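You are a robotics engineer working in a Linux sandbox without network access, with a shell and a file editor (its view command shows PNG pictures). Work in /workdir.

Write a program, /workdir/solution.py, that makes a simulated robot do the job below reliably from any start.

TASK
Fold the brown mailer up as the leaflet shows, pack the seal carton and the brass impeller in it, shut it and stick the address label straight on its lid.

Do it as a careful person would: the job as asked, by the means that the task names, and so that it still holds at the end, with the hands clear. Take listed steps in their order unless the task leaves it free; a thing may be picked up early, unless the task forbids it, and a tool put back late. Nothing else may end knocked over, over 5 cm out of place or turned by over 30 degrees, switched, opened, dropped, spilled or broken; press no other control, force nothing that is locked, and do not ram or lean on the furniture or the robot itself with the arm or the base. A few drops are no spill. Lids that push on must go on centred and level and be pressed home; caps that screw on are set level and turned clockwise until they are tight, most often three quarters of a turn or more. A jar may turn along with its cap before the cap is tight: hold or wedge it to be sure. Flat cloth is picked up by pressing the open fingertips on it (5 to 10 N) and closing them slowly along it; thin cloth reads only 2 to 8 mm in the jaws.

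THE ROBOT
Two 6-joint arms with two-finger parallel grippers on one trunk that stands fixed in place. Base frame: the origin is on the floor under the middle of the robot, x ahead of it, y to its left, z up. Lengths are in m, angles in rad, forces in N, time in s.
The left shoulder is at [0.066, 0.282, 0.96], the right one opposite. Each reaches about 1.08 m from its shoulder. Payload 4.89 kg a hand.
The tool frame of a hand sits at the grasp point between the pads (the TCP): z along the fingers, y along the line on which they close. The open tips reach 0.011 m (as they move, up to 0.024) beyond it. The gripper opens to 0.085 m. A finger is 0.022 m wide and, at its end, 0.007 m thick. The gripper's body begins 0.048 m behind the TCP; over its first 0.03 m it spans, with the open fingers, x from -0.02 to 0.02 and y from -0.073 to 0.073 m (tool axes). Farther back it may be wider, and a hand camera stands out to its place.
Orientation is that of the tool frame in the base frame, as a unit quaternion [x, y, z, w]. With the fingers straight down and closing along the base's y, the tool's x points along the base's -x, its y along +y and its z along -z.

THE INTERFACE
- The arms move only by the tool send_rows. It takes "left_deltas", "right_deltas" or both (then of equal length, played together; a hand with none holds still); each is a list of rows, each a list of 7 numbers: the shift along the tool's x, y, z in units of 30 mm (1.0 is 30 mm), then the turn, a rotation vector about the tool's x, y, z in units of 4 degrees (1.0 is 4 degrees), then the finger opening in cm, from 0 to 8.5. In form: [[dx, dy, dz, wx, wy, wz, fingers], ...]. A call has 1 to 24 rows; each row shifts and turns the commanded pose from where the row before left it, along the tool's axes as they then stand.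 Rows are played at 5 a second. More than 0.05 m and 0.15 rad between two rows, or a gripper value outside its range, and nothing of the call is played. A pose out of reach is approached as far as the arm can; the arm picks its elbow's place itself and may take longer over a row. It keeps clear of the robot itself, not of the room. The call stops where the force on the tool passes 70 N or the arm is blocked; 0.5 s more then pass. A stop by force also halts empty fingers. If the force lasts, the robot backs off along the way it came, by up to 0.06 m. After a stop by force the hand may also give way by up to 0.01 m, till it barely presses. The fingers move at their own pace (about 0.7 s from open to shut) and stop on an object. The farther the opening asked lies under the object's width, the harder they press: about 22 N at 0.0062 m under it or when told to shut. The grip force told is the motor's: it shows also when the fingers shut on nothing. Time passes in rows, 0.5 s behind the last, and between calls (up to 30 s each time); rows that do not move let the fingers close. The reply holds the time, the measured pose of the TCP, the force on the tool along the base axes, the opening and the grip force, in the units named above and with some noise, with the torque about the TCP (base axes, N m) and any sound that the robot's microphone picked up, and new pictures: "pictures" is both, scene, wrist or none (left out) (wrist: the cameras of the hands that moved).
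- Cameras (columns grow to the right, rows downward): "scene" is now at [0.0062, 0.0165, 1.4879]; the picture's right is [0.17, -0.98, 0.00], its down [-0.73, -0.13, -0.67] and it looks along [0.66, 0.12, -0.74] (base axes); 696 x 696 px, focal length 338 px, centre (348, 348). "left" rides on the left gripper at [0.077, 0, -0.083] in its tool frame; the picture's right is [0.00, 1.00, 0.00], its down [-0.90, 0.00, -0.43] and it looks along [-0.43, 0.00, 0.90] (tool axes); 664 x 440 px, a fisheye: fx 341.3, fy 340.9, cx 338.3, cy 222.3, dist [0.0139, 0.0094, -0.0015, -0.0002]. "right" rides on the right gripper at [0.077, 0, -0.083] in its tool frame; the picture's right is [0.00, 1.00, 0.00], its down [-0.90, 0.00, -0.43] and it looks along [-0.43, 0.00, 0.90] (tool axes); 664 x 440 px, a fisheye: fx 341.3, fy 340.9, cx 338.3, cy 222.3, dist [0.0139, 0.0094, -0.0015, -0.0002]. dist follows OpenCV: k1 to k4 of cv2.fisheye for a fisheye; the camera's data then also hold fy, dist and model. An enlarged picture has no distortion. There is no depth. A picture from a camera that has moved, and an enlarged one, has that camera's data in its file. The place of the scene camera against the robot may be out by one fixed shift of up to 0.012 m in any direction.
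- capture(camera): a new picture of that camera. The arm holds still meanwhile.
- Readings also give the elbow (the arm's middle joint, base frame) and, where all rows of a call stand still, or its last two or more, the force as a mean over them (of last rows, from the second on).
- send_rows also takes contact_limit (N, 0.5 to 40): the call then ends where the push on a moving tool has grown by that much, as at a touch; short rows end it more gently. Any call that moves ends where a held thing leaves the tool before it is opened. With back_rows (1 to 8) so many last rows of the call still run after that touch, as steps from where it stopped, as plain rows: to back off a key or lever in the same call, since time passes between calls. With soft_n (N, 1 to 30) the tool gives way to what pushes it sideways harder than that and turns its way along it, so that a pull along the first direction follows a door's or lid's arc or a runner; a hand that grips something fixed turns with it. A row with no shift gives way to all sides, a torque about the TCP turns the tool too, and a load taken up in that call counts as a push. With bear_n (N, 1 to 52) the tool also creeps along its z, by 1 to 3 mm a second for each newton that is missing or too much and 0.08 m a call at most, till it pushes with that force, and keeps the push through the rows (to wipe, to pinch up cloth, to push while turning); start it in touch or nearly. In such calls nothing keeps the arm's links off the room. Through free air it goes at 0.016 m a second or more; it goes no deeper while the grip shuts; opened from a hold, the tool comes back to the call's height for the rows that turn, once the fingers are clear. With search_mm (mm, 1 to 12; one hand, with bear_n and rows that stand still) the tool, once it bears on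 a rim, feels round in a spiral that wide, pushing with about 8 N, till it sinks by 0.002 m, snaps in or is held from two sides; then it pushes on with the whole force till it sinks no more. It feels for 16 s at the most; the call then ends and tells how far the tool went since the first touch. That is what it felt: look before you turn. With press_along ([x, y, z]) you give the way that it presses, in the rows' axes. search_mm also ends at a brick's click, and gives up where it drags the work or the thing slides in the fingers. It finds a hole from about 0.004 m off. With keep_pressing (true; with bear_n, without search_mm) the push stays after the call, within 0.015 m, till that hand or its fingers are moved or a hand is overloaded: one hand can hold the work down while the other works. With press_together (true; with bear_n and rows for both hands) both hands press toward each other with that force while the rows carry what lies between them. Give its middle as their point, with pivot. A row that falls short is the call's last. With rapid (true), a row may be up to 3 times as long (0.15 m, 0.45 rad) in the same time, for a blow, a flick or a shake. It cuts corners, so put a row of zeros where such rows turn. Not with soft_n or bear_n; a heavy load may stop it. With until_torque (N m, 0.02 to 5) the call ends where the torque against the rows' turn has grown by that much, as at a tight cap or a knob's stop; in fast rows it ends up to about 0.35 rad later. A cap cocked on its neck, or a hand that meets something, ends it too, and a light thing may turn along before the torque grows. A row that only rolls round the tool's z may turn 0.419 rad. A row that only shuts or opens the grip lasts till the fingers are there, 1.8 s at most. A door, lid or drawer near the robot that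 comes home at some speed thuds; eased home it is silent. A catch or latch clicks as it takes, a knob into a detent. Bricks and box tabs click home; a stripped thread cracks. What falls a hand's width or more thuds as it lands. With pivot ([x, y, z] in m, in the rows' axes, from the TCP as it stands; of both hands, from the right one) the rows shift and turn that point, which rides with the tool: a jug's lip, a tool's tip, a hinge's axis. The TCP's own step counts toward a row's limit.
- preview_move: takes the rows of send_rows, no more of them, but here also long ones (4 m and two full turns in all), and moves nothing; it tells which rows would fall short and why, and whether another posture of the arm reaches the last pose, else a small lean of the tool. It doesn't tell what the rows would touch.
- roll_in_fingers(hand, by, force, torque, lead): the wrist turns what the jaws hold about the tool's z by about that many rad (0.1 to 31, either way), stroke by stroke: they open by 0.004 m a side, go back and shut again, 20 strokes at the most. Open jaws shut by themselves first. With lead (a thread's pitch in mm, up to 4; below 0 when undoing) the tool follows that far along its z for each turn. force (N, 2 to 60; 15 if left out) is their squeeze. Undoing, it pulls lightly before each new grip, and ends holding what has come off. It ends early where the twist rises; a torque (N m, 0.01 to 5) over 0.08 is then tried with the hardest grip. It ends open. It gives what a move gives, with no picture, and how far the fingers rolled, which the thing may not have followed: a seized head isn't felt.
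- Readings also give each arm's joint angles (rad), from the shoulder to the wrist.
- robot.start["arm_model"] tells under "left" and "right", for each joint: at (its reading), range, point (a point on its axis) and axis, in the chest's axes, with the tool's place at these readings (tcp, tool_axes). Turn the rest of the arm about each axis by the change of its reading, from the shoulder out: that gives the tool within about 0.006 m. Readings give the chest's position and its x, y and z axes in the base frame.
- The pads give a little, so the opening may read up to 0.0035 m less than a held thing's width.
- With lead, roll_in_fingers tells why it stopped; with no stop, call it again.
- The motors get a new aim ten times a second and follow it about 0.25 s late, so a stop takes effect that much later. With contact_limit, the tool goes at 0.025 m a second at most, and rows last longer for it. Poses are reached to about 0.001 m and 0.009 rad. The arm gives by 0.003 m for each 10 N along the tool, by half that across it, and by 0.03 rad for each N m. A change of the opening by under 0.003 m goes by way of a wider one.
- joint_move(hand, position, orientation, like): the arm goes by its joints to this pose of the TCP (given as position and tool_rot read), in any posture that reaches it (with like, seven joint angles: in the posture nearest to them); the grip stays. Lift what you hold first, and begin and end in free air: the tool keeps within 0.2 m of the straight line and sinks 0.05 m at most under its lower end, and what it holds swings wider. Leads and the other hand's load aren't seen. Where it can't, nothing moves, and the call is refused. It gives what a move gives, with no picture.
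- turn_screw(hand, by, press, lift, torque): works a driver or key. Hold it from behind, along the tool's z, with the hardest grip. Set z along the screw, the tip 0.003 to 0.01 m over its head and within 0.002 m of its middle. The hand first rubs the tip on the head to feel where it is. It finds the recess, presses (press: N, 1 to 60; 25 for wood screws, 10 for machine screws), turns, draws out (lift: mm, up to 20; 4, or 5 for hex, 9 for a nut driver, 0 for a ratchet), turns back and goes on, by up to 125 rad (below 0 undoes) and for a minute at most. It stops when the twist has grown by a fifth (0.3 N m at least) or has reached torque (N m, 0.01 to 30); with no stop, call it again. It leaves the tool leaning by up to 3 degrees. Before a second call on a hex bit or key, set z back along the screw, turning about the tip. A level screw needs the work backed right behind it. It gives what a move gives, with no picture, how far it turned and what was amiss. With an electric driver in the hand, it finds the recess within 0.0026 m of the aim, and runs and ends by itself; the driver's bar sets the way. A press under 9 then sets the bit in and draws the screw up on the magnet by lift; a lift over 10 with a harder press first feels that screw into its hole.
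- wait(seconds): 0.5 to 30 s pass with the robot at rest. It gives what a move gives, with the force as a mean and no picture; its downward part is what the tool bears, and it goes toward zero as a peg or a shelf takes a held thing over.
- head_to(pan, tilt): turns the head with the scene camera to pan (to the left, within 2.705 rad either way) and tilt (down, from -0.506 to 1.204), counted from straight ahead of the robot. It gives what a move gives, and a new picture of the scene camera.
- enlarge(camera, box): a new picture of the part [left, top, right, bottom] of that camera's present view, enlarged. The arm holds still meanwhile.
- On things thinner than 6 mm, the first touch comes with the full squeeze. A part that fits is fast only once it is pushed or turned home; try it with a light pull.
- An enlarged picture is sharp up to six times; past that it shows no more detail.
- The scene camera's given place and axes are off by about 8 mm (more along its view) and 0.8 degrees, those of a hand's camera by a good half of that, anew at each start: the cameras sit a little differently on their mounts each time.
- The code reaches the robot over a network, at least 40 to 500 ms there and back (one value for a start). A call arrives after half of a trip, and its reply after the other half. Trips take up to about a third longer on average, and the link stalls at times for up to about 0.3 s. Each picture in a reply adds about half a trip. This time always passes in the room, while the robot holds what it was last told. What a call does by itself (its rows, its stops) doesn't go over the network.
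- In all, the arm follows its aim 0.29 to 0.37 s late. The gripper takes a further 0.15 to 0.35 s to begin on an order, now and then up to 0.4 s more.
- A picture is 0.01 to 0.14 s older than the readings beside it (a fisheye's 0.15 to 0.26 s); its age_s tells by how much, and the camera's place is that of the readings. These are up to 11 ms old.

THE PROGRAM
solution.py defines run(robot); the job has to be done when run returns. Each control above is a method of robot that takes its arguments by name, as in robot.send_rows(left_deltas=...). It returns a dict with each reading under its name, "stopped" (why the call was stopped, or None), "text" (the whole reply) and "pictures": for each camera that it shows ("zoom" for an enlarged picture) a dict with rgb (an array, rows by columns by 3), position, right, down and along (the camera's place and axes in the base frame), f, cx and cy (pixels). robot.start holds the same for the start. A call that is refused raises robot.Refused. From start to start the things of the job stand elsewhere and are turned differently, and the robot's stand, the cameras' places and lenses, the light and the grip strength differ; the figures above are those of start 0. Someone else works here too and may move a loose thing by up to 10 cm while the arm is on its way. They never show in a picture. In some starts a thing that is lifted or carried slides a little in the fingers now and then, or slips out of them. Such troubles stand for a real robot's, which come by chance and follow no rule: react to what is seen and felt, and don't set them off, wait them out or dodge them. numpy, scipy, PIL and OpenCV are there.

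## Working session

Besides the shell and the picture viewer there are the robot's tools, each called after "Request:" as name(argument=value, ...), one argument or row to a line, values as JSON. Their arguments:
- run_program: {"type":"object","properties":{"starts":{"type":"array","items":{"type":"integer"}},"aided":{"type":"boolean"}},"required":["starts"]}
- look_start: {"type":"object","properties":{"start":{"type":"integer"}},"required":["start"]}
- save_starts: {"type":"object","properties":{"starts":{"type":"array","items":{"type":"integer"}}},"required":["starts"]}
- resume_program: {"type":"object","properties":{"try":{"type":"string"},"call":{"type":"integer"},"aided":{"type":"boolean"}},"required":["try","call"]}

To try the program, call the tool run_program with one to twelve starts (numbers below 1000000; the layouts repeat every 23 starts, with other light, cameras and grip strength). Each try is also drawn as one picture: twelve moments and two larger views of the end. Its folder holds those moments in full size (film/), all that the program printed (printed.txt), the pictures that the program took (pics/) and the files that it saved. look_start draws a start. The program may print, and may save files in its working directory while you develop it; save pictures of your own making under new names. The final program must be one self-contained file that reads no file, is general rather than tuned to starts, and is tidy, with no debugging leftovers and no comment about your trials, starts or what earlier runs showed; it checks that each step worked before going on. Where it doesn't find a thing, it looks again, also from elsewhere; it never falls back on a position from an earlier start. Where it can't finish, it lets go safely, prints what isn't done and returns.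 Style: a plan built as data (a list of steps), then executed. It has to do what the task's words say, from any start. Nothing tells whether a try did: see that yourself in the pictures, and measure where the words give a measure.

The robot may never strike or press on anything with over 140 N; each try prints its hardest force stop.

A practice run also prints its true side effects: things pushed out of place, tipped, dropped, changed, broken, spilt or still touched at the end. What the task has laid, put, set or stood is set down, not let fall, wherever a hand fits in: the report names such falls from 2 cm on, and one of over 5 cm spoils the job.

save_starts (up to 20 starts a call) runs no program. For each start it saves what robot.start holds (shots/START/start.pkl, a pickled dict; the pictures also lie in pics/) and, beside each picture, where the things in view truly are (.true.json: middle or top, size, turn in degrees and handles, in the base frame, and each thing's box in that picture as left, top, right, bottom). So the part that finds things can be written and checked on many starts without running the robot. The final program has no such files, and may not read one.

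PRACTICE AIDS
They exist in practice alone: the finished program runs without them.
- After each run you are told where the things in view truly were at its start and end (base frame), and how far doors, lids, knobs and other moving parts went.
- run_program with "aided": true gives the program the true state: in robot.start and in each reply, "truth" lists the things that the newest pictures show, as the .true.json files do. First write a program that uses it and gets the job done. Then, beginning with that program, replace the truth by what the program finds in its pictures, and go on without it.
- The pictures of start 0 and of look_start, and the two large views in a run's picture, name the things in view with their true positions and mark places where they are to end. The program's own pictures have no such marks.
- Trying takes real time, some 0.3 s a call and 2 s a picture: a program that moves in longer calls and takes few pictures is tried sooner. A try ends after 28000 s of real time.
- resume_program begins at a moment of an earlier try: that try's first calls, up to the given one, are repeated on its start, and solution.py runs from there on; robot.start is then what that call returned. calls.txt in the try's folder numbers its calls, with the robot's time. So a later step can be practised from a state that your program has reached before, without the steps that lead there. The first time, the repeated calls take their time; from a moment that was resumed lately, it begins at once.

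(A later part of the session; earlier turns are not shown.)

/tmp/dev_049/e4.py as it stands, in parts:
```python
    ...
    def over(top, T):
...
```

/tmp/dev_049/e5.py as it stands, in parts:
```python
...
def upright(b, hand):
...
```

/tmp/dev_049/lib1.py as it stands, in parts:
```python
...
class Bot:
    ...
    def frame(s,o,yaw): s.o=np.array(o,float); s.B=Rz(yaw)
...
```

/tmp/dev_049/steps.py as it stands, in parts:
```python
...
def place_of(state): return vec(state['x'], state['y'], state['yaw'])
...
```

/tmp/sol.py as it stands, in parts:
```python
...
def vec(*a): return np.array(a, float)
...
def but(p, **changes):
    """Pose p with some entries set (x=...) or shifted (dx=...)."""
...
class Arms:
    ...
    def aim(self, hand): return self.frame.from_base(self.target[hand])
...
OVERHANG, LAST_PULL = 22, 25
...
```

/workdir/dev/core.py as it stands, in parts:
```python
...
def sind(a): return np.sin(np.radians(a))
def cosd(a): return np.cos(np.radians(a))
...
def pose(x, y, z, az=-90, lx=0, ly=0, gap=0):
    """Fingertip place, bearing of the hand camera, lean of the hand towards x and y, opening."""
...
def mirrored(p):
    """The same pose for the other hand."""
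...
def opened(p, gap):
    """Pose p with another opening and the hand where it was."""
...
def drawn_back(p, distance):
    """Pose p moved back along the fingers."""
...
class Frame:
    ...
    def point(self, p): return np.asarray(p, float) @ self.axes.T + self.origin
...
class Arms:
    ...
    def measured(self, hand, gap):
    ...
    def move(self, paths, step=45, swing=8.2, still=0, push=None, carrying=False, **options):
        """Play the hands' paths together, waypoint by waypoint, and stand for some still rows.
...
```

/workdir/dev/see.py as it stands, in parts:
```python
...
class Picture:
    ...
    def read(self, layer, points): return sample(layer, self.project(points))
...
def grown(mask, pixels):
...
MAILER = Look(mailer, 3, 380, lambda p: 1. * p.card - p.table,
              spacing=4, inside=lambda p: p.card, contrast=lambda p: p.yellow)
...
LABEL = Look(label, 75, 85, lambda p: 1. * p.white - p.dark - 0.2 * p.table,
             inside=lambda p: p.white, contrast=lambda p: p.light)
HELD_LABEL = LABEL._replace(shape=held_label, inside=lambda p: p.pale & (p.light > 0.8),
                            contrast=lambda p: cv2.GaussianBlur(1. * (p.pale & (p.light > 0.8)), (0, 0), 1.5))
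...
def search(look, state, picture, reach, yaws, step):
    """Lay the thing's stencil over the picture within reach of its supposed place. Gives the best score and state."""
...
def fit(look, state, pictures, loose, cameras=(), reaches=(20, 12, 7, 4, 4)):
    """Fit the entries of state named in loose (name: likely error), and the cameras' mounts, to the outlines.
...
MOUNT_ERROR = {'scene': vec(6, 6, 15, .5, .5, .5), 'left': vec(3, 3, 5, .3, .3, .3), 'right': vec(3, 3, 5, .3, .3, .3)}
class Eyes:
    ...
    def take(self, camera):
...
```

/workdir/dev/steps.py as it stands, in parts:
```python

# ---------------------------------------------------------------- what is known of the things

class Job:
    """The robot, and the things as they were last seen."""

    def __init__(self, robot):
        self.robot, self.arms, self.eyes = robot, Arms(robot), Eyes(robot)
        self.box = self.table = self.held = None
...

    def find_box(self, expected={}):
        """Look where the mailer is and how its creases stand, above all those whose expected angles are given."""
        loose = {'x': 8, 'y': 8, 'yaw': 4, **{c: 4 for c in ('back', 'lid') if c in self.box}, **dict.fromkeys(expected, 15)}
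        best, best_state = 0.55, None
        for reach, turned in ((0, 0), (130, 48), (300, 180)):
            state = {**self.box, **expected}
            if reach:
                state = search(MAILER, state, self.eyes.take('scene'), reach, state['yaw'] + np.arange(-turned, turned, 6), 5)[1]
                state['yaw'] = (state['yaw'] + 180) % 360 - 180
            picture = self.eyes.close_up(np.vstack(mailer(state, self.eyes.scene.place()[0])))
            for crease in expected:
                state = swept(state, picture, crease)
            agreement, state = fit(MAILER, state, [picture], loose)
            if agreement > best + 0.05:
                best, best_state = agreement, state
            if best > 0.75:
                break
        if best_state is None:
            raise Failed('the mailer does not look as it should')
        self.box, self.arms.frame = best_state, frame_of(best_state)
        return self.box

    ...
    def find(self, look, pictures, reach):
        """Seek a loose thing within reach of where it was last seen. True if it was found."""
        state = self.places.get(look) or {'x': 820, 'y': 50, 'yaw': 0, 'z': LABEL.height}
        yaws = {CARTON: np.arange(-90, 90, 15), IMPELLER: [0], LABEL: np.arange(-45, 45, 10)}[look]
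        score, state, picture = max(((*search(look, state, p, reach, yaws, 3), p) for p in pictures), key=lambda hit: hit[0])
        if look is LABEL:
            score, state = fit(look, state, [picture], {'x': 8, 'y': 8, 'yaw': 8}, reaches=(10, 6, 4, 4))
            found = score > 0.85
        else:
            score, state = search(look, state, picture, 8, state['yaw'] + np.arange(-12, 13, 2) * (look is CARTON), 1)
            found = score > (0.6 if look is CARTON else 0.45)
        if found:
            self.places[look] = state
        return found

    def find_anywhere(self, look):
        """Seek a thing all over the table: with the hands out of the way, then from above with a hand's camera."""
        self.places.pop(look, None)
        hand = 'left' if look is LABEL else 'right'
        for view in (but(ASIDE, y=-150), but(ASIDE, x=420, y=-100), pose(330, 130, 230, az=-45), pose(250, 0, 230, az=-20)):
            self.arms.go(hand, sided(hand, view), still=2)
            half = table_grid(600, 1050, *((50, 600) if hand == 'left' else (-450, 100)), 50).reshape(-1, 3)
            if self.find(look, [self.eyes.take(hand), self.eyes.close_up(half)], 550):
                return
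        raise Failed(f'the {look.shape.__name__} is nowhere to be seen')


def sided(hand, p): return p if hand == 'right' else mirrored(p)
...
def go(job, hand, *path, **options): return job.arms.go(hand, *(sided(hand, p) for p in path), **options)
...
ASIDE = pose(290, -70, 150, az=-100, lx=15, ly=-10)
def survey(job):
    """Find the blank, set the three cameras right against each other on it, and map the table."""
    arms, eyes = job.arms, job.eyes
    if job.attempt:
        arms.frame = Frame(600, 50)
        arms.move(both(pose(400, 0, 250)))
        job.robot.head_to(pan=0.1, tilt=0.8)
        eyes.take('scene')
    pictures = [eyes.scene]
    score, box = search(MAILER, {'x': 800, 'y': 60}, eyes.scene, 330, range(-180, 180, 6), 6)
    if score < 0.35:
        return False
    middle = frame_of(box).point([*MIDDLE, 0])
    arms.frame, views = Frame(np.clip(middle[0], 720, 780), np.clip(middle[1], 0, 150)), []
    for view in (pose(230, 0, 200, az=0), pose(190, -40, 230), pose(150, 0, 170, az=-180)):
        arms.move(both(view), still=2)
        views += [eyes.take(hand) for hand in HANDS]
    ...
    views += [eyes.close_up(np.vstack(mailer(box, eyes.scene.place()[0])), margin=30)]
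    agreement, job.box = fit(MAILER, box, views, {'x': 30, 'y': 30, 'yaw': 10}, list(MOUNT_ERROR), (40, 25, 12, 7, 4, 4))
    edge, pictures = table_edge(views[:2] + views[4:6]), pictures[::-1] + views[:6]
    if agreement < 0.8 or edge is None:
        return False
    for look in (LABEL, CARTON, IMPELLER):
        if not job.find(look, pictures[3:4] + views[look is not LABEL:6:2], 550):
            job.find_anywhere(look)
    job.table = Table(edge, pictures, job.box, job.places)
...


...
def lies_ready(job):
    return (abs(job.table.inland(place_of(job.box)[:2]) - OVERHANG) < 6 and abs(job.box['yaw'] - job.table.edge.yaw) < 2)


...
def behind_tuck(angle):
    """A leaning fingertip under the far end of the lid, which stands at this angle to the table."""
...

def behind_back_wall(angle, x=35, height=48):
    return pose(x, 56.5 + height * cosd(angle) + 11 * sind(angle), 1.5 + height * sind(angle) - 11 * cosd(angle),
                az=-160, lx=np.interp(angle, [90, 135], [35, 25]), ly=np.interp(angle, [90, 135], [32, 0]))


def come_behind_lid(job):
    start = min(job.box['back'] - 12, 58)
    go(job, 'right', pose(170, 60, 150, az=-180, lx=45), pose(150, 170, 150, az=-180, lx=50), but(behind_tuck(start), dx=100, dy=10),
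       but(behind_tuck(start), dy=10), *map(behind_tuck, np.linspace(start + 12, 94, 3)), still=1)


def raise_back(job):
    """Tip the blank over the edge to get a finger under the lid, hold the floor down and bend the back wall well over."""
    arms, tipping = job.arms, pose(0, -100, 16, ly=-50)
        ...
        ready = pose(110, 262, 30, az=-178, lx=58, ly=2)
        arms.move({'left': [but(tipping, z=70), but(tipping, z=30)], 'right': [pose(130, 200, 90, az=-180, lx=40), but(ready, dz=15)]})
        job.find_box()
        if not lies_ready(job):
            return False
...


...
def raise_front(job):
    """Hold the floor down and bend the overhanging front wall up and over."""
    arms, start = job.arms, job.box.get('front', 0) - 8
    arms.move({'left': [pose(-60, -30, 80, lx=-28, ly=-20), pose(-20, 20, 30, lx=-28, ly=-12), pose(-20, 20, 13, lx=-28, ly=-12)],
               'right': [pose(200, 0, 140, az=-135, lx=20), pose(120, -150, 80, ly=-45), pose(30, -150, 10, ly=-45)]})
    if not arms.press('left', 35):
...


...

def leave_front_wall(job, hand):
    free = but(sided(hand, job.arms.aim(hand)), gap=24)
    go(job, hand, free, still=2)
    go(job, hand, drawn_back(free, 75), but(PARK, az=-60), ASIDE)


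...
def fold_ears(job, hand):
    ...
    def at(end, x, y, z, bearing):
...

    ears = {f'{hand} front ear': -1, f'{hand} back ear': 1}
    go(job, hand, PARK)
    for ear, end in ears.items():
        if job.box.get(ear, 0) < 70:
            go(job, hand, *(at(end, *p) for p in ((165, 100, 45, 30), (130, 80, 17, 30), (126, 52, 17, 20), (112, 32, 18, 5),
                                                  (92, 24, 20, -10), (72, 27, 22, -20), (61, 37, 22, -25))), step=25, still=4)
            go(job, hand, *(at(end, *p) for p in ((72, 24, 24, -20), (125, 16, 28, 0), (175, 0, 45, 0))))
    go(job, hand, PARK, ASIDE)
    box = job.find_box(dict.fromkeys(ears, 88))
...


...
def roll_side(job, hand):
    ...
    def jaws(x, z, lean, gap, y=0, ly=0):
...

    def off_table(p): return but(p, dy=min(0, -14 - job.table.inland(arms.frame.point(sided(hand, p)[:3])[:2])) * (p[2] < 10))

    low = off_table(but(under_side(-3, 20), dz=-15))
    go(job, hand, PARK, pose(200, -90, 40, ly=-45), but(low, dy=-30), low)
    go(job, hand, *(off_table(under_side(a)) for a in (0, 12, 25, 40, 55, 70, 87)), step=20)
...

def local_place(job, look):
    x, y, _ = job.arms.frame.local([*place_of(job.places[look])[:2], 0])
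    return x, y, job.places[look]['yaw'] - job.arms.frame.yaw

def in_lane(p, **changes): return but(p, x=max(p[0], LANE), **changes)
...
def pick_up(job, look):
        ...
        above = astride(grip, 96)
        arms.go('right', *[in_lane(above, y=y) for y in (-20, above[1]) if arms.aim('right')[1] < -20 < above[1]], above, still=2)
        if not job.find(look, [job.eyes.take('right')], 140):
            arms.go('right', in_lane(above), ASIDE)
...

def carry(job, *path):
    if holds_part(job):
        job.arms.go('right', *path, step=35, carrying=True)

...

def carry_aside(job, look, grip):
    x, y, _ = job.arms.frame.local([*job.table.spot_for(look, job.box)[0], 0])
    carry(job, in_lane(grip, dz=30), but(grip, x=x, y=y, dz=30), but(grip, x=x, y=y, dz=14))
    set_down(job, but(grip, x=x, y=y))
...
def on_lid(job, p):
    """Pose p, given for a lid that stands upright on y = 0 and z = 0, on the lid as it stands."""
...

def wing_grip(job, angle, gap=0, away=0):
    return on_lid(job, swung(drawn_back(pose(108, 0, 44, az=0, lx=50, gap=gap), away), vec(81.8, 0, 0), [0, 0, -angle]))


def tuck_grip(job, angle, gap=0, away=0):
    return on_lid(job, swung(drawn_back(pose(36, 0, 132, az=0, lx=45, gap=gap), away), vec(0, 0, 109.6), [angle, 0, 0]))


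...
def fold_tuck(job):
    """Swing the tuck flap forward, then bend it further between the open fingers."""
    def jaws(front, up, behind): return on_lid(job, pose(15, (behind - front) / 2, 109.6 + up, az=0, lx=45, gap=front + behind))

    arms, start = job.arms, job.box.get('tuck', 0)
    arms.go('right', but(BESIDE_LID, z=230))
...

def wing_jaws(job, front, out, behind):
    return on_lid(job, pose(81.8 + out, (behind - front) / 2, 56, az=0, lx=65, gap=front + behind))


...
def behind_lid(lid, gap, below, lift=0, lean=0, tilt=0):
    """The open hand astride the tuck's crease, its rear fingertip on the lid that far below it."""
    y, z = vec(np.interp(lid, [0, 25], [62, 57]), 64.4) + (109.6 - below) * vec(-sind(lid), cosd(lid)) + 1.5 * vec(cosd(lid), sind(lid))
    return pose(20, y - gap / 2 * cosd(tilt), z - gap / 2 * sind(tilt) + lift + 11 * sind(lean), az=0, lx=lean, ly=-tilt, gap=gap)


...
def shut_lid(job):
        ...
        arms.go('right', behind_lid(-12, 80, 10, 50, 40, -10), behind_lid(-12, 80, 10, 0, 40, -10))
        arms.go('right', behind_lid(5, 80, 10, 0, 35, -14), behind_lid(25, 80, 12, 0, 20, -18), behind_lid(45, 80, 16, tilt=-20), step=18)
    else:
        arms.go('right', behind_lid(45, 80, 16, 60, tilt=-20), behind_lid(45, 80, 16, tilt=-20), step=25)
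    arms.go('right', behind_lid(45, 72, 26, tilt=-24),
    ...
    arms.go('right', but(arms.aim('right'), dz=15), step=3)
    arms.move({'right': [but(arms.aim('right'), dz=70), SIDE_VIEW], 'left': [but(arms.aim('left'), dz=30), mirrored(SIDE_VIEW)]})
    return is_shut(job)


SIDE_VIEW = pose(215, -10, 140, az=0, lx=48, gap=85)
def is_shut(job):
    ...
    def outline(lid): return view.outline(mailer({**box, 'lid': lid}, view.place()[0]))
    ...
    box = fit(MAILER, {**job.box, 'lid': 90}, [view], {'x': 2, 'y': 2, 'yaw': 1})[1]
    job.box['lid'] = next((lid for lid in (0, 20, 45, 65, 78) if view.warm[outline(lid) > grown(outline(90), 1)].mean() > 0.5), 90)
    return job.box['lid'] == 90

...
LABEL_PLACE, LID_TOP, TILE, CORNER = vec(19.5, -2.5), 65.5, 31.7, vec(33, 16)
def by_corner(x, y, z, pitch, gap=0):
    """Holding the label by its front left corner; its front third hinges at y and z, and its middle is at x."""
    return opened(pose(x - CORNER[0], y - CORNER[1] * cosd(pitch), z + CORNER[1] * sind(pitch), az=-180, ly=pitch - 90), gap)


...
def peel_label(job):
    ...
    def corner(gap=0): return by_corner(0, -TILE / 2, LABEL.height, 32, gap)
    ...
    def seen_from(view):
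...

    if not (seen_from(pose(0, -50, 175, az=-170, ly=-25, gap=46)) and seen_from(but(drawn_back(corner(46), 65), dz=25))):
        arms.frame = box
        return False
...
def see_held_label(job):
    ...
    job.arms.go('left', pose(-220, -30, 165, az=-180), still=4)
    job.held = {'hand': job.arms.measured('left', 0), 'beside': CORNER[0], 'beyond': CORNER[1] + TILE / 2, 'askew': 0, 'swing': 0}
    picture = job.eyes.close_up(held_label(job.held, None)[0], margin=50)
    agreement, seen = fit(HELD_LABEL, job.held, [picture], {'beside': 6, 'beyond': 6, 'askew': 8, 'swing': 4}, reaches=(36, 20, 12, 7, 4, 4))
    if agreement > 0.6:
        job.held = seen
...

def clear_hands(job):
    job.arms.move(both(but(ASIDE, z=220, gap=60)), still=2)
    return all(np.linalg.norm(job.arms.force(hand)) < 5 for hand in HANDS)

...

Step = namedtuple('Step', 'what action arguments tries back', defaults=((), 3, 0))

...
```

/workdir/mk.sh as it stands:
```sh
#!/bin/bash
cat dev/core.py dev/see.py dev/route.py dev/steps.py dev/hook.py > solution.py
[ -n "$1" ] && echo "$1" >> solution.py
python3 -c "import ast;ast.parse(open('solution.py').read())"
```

```bash
cd /workdir && python3 - <<'P'
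def edit(p, pairs):
    s=open(p).read()
    for a,b in pairs:
        assert s.count(a)==1,(p,s.count(a),a)
        s=s.replace(a,b)
    open(p,'w').write(s)

edit('dev/steps.py', [
('''# ---------------------------------------------------------------- what is known of the things

''','''# ---------------------------------------------------------------- what is known of the things

# Searches over the whole table are centred here.
AHEAD = {'x': 810, 'y': 55, 'yaw': 0}


'''),
('''    def find_box(self, expected={}):
        """Look where the mailer is and how its creases stand, above all those whose expected angles are given."""
        loose = {'x': 8, 'y': 8, 'yaw': 4, **{c: 4 for c in ('back', 'lid') if c in self.box}, **dict.fromkeys(expected, 15)}
''','''    def find_box(self, expected=None):
        """Look where the mailer is and how its creases stand, above all those whose expected angles are given."""
        expected, loose = expected or {}, {'x': 8, 'y': 8, 'yaw': 4}
        loose.update({c: 4 for c in ('back', 'lid') if c in self.box}, **dict.fromkeys(expected, 15))
'''),
('''                state = search(MAILER, state, self.eyes.take('scene'), reach, state['yaw'] + np.arange(-turned, turned, 6), 5)[1]
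''','''                yaws = state['yaw'] + np.arange(-turned, turned, 6)
                state = search(MAILER, state, self.eyes.take('scene'), reach, yaws, 5)[1]
'''),
("self.places.get(look) or {'x': 820, 'y': 50, 'yaw': 0, 'z': LABEL.height}","self.places.get(look) or {**AHEAD, 'z': LABEL.height}"),
('''        score, state, picture = max(((*search(look, state, p, reach, yaws, 3), p) for p in pictures), key=lambda hit: hit[0])
''','''        hits = [(*search(look, state, picture, reach, yaws, 3), picture) for picture in pictures]
        _, state, picture = max(hits, key=lambda hit: hit[0])
'''),
('''        for view in (but(ASIDE, y=-150), but(ASIDE, x=420, y=-100), pose(330, 130, 230, az=-45), pose(250, 0, 230, az=-20)):
''','''        for view in (but(ASIDE, y=-150), but(ASIDE, x=420, y=-100),
                     pose(330, 130, 230, az=-45), pose(250, 0, 230, az=-20)):
'''),
("search(MAILER, {'x': 800, 'y': 60}, eyes.scene,","search(MAILER, AHEAD, eyes.scene,"),
('''    agreement, job.box = fit(MAILER, box, views, {'x': 30, 'y': 30, 'yaw': 10}, list(MOUNT_ERROR), (40, 25, 12, 7, 4, 4))
''','''    agreement, job.box = fit(MAILER, box, views, {'x': 30, 'y': 30, 'yaw': 10},
                             cameras=list(MOUNT_ERROR), reaches=(40, 25, 12, 7, 4, 4))
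'''),
('''        if not job.find(look, pictures[3:4] + views[look is not LABEL:6:2], 550):
''','''        near_side = [view for view in views if view.camera == ('left' if look is LABEL else 'right')]
        if not job.find(look, [first_scene] + near_side, 550):
'''),
('''    pictures = [eyes.scene]
    score, box''','''    first_scene = eyes.scene
    pictures = [first_scene]
    score, box'''),
('''    return (abs(job.table.inland(place_of(job.box)[:2]) - OVERHANG) < 6 and abs(job.box['yaw'] - job.table.edge.yaw) < 2)
''','''    """Whether the blank lies square to the table's edge with its front wall beyond it."""
    return abs(job.table.inland(place_of(job.box)[:2]) - OVERHANG) < 6 and abs(job.box['yaw'] - job.table.edge.yaw) < 2
'''),
('''    start = min(job.box['back'] - 12, 58)
    go(job, 'right', pose(170, 60, 150, az=-180, lx=45), pose(150, 170, 150, az=-180, lx=50), but(behind_tuck(start), dx=100, dy=10),
       but(behind_tuck(start), dy=10), *map(behind_tuck, np.linspace(start + 12, 94, 3)), still=1)
''','''    """Reach round the half-raised lid and push it upright."""
    start = min(job.box['back'] - 12, 58)
    go(job, 'right', pose(170, 60, 150, az=-180, lx=45), pose(150, 170, 150, az=-180, lx=50),
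       but(behind_tuck(start), dx=100, dy=10), but(behind_tuck(start), dy=10),
       *map(behind_tuck, np.linspace(start + 12, 94, 3)), still=1)
'''),
('''    """Tip the blank over the edge to get a finger under the lid, hold the floor down and bend the back wall well over."""''',
 '''    """Tip the blank on the edge to get a finger under the lid, hold the floor down and bend the back wall far over."""'''),
('''        arms.move({'left': [but(tipping, z=70), but(tipping, z=30)], 'right': [pose(130, 200, 90, az=-180, lx=40), but(ready, dz=15)]})
''','''        arms.move({'left': [but(tipping, z=70), but(tipping, z=30)],
                   'right': [pose(130, 200, 90, az=-180, lx=40), but(ready, dz=15)]})
'''),
('''    arms, start = job.arms, job.box.get('front', 0) - 8
    arms.move({'left': [pose(-60, -30, 80, lx=-28, ly=-20), pose(-20, 20, 30, lx=-28, ly=-12), pose(-20, 20, 13, lx=-28, ly=-12)],
''','''    arms, start, holding = job.arms, job.box.get('front', 0) - 8, pose(-20, 20, 13, lx=-28, ly=-12)
    arms.move({'left': [pose(-60, -30, 80, lx=-28, ly=-20), but(holding, z=30), holding],
'''),
('''    ears = {f'{hand} front ear': -1, f'{hand} back ear': 1}
''','''    sweep = ((165, 100, 45, 30), (130, 80, 17, 30), (126, 52, 17, 20), (112, 32, 18, 5),
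             (92, 24, 20, -10), (72, 27, 22, -20), (61, 37, 22, -25))
    retreat = ((72, 24, 24, -20), (125, 16, 28, 0), (175, 0, 45, 0))
    ears = {f'{hand} front ear': -1, f'{hand} back ear': 1}
'''),
('''            go(job, hand, *(at(end, *p) for p in ((165, 100, 45, 30), (130, 80, 17, 30), (126, 52, 17, 20), (112, 32, 18, 5),
                                                  (92, 24, 20, -10), (72, 27, 22, -20), (61, 37, 22, -25))), step=25, still=4)
            go(job, hand, *(at(end, *p) for p in ((72, 24, 24, -20), (125, 16, 28, 0), (175, 0, 45, 0))))
''','''            go(job, hand, *(at(end, *p) for p in sweep), step=25, still=4)
            go(job, hand, *(at(end, *p) for p in retreat))
'''),
('''    def off_table(p): return but(p, dy=min(0, -14 - job.table.inland(arms.frame.point(sided(hand, p)[:3])[:2])) * (p[2] < 10))
''','''    def off_table(p):
        inland = job.table.inland(arms.frame.point(sided(hand, p)[:3])[:2])
        return but(p, dy=min(0, -14 - inland)) if p[2] < 10 else p
'''),
('''        arms.go('right', *[in_lane(above, y=y) for y in (-20, above[1]) if arms.aim('right')[1] < -20 < above[1]], above, still=2)
''','''        round_tray = [in_lane(above, y=-20), in_lane(above)] if arms.aim('right')[1] < -20 < above[1] else []
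        arms.go('right', *round_tray, above, still=2)
'''),
('''    def jaws(front, up, behind): return on_lid(job, pose(15, (behind - front) / 2, 109.6 + up, az=0, lx=45, gap=front + behind))
''','''    def jaws(front, up, behind):
        return on_lid(job, pose(15, (behind - front) / 2, 109.6 + up, az=0, lx=45, gap=front + behind))
'''),
('''    y, z = vec(np.interp(lid, [0, 25], [62, 57]), 64.4) + (109.6 - below) * vec(-sind(lid), cosd(lid)) + 1.5 * vec(cosd(lid), sind(lid))
    return pose(20, y - gap / 2 * cosd(tilt), z - gap / 2 * sind(tilt) + lift + 11 * sind(lean), az=0, lx=lean, ly=-tilt, gap=gap)
''','''    hinge = vec(np.interp(lid, [0, 25], [62, 57]), 64.4)
    touch = hinge + (109.6 - below) * vec(-sind(lid), cosd(lid)) + 1.5 * vec(cosd(lid), sind(lid))
    y, z = touch - gap / 2 * vec(cosd(tilt), sind(tilt))
    return pose(20, y, z + lift + 11 * sind(lean), az=0, lx=lean, ly=-tilt, gap=gap)
'''),
('''        arms.go('right', behind_lid(5, 80, 10, 0, 35, -14), behind_lid(25, 80, 12, 0, 20, -18), behind_lid(45, 80, 16, tilt=-20), step=18)
''','''        arms.go('right', behind_lid(5, 80, 10, 0, 35, -14), behind_lid(25, 80, 12, 0, 20, -18),
                behind_lid(45, 80, 16, tilt=-20), step=18)
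'''),
('''    arms.move({'right': [but(arms.aim('right'), dz=70), SIDE_VIEW], 'left': [but(arms.aim('left'), dz=30), mirrored(SIDE_VIEW)]})
''','''    arms.move({'right': [but(arms.aim('right'), dz=70), SIDE_VIEW],
               'left': [but(arms.aim('left'), dz=30), mirrored(SIDE_VIEW)]})
'''),
('''    job.box['lid'] = next((lid for lid in (0, 20, 45, 65, 78) if view.warm[outline(lid) > grown(outline(90), 1)].mean() > 0.5), 90)
''','''    shut = grown(outline(90), 1)
    job.box['lid'] = next((lid for lid in (0, 20, 45, 65, 78) if view.warm[outline(lid) > shut].mean() > 0.5), 90)
'''),
('''    return opened(pose(x - CORNER[0], y - CORNER[1] * cosd(pitch), z + CORNER[1] * sind(pitch), az=-180, ly=pitch - 90), gap)
''','''    shut = pose(x - CORNER[0], y - CORNER[1] * cosd(pitch), z + CORNER[1] * sind(pitch), az=-180, ly=pitch - 90)
    return opened(shut, gap)
'''),
('''    if not (seen_from(pose(0, -50, 175, az=-170, ly=-25, gap=46)) and seen_from(but(drawn_back(corner(46), 65), dz=25))):
''','''    if not all(map(seen_from, (pose(0, -50, 175, az=-170, ly=-25, gap=46), but(drawn_back(corner(46), 65), dz=25)))):
'''),
('''    job.held = {'hand': job.arms.measured('left', 0), 'beside': CORNER[0], 'beyond': CORNER[1] + TILE / 2, 'askew': 0, 'swing': 0}
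''','''    job.held = dict(hand=job.arms.measured('left', 0), beside=CORNER[0], beyond=CORNER[1] + TILE / 2, askew=0, swing=0)
'''),
('''    agreement, seen = fit(HELD_LABEL, job.held, [picture], {'beside': 6, 'beyond': 6, 'askew': 8, 'swing': 4}, reaches=(36, 20, 12, 7, 4, 4))
''','''    agreement, seen = fit(HELD_LABEL, job.held, [picture], dict(beside=6, beyond=6, askew=8, swing=4),
                          reaches=(36, 20, 12, 7, 4, 4))
'''),
('''def leave_front_wall(job, hand):
''','''def leave_front_wall(job, hand):
    """Let go of the front wall and take the hand aside."""
'''),
('''def behind_back_wall(angle, x=35, height=48):
''','''def behind_back_wall(angle, x=35, height=48):
    """A leaning fingertip behind the back wall, which stands at this angle."""
'''),
('''def local_place(job, look):
''','''def local_place(job, look):
    """Where a thing was last seen, in the hands' frame."""
'''),
('''def carry(job, *path):
''','''def carry(job, *path):
    """Move on along the path for as long as the part is still in the fingers."""
'''),
('''def carry_aside(job, look, grip):
''','''def carry_aside(job, look, grip):
    """Take what is held to a free spot within easy reach."""
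'''),
('''def wing_grip(job, angle, gap=0, away=0):
''','''def wing_grip(job, angle, gap=0, away=0):
    """The hand on a wing that stands at this angle to the lid."""
'''),
('''def tuck_grip(job, angle, gap=0, away=0):
''','''def tuck_grip(job, angle, gap=0, away=0):
    """The hand on the tuck flap, which stands at this angle to the lid."""
'''),
('''def wing_jaws(job, front, out, behind):
''','''def wing_jaws(job, front, out, behind):
    """The fingertips that far in front of and behind the lid, and that far out from a wing's crease."""
'''),
('''def clear_hands(job):
''','''def clear_hands(job):
    """Take both hands up and aside, and feel that they touch nothing."""
'''),
('''Step = namedtuple(''','''# A step whose check fails is tried again, beginning `back` steps earlier.
Step = namedtuple('''),
])
P
awk 'length>120{print FILENAME":"FNR": "$0}' dev/steps.py; sed -n 1,116p dev/steps.py; tail -22 dev/steps.py
```

```text
# ---------------------------------------------------------------- what is known of the things

# Searches over the whole table are centred here.
AHEAD = {'x': 810, 'y': 55, 'yaw': 0}


class Job:
    """The robot, and the things as they were last seen."""

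    def __init__(self, robot):
        self.robot, self.arms, self.eyes = robot, Arms(robot), Eyes(robot)
        self.box = self.table = self.held = None
        self.places = {}
        self.attempt = 0

    def find_box(self, expected=None):
        """Look where the mailer is and how its creases stand, above all those whose expected angles are given."""
        expected, loose = expected or {}, {'x': 8, 'y': 8, 'yaw': 4}
        loose.update({c: 4 for c in ('back', 'lid') if c in self.box}, **dict.fromkeys(expected, 15))
        best, best_state = 0.55, None
        for reach, turned in ((0, 0), (130, 48), (300, 180)):
            state = {**self.box, **expected}
            if reach:
                yaws = state['yaw'] + np.arange(-turned, turned, 6)
                state = search(MAILER, state, self.eyes.take('scene'), reach, yaws, 5)[1]
                state['yaw'] = (state['yaw'] + 180) % 360 - 180
            picture = self.eyes.close_up(np.vstack(mailer(state, self.eyes.scene.place()[0])))
            for crease in expected:
                state = swept(state, picture, crease)
            agreement, state = fit(MAILER, state, [picture], loose)
            if agreement > best + 0.05:
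                best, best_state = agreement, state
            if best > 0.75:
                break
        if best_state is None:
            raise Failed('the mailer does not look as it should')
        self.box, self.arms.frame = best_state, frame_of(best_state)
        return self.box

    def box_has_moved(self):
        before, now = place_of(self.box), place_of(self.find_box())
        return np.abs((now - before) * (1, 1, 3)).max() > 6

    def find(self, look, pictures, reach):
        """Seek a loose thing within reach of where it was last seen. True if it was found."""
        state = self.places.get(look) or {**AHEAD, 'z': LABEL.height}
        yaws = {CARTON: np.arange(-90, 90, 15), IMPELLER: [0], LABEL: np.arange(-45, 45, 10)}[look]
        hits = [(*search(look, state, picture, reach, yaws, 3), picture) for picture in pictures]
        _, state, picture = max(hits, key=lambda hit: hit[0])
        if look is LABEL:
            score, state = fit(look, state, [picture], {'x': 8, 'y': 8, 'yaw': 8}, reaches=(10, 6, 4, 4))
            found = score > 0.85
        else:
            score, state = search(look, state, picture, 8, state['yaw'] + np.arange(-12, 13, 2) * (look is CARTON), 1)
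            found = score > (0.6 if look is CARTON else 0.45)
        if found:
            self.places[look] = state
        return found

    def find_anywhere(self, look):
        """Seek a thing all over the table: with the hands out of the way, then from above with a hand's camera."""
        self.places.pop(look, None)
        hand = 'left' if look is LABEL else 'right'
        for view in (but(ASIDE, y=-150), but(ASIDE, x=420, y=-100),
                     pose(330, 130, 230, az=-45), pose(250, 0, 230, az=-20)):
            self.arms.go(hand, sided(hand, view), still=2)
            half = table_grid(600, 1050, *((50, 600) if hand == 'left' else (-450, 100)), 50).reshape(-1, 3)
            if self.find(look, [self.eyes.take(hand), self.eyes.close_up(half)], 550):
                return
        raise Failed(f'the {look.shape.__name__} is nowhere to be seen')


def sided(hand, p): return p if hand == 'right' else mirrored(p)
def both(*path): return {hand: [sided(hand, p) for p in path] for hand in HANDS}
def go(job, hand, *path, **options): return job.arms.go(hand, *(sided(hand, p) for p in path), **options)
def holds_card(job, hand): return 1 < job.arms.gap(hand) < 6


PARK = pose(190, -70, 130, az=-110, lx=20, ly=-15)
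ASIDE = pose(290, -70, 150, az=-100, lx=15, ly=-10)


def survey(job):
    """Find the blank, set the three cameras right against each other on it, and map the table."""
    arms, eyes = job.arms, job.eyes
    if job.attempt:
        arms.frame = Frame(600, 50)
        arms.move(both(pose(400, 0, 250)))
        job.robot.head_to(pan=0.1, tilt=0.8)
        eyes.take('scene')
    first_scene = eyes.scene
    pictures = [first_scene]
    score, box = search(MAILER, AHEAD, eyes.scene, 330, range(-180, 180, 6), 6)
    if score < 0.35:
        return False
    middle = frame_of(box).point([*MIDDLE, 0])
    arms.frame, views = Frame(np.clip(middle[0], 720, 780), np.clip(middle[1], 0, 150)), []
    for view in (pose(230, 0, 200, az=0), pose(190, -40, 230), pose(150, 0, 170, az=-180)):
        arms.move(both(view), still=2)
        views += [eyes.take(hand) for hand in HANDS]
        pictures += [eyes.take('scene')]
    views += [eyes.close_up(np.vstack(mailer(box, eyes.scene.place()[0])), margin=30)]
    agreement, job.box = fit(MAILER, box, views, {'x': 30, 'y': 30, 'yaw': 10},
                             cameras=list(MOUNT_ERROR), reaches=(40, 25, 12, 7, 4, 4))
    edge, pictures = table_edge(views[:2] + views[4:6]), pictures[::-1] + views[:6]
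    if agreement < 0.8 or edge is None:
        return False
    for look in (LABEL, CARTON, IMPELLER):
        near_side = [view for view in views if view.camera == ('left' if look is LABEL else 'right')]
        if not job.find(look, [first_scene] + near_side, 550):
            job.find_anywhere(look)
    job.table = Table(edge, pictures, job.box, job.places)
    return True

    Step('press the label on', press_label, tries=1),
    Step('take the hands away', clear_hands),
]


def run(robot):
    job, failures, at = Job(robot), [0] * len(PLAN), 0
    try:
        while at < len(PLAN):
            step, job.attempt = PLAN[at], failures[at]
            if step.action(job, *step.arguments):
                at += 1
                continue
            failures[at] += 1
            if failures[at] >= step.tries:
                raise Failed('its check failed')
            at -= step.back
        print('The mailer is folded, packed, shut and labelled.')
    except (Failed, robot.Refused) as reason:
        print(f'Could not {PLAN[at].what}: {reason}. Not done: {"; ".join(step.what for step in PLAN[at:])}.')
        with contextlib.suppress(Failed, robot.Refused):
            let_go(job)
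```

```bash
cd /workdir && ./mk.sh && python3 -c "
import solution"
```

```text
(no output)
```

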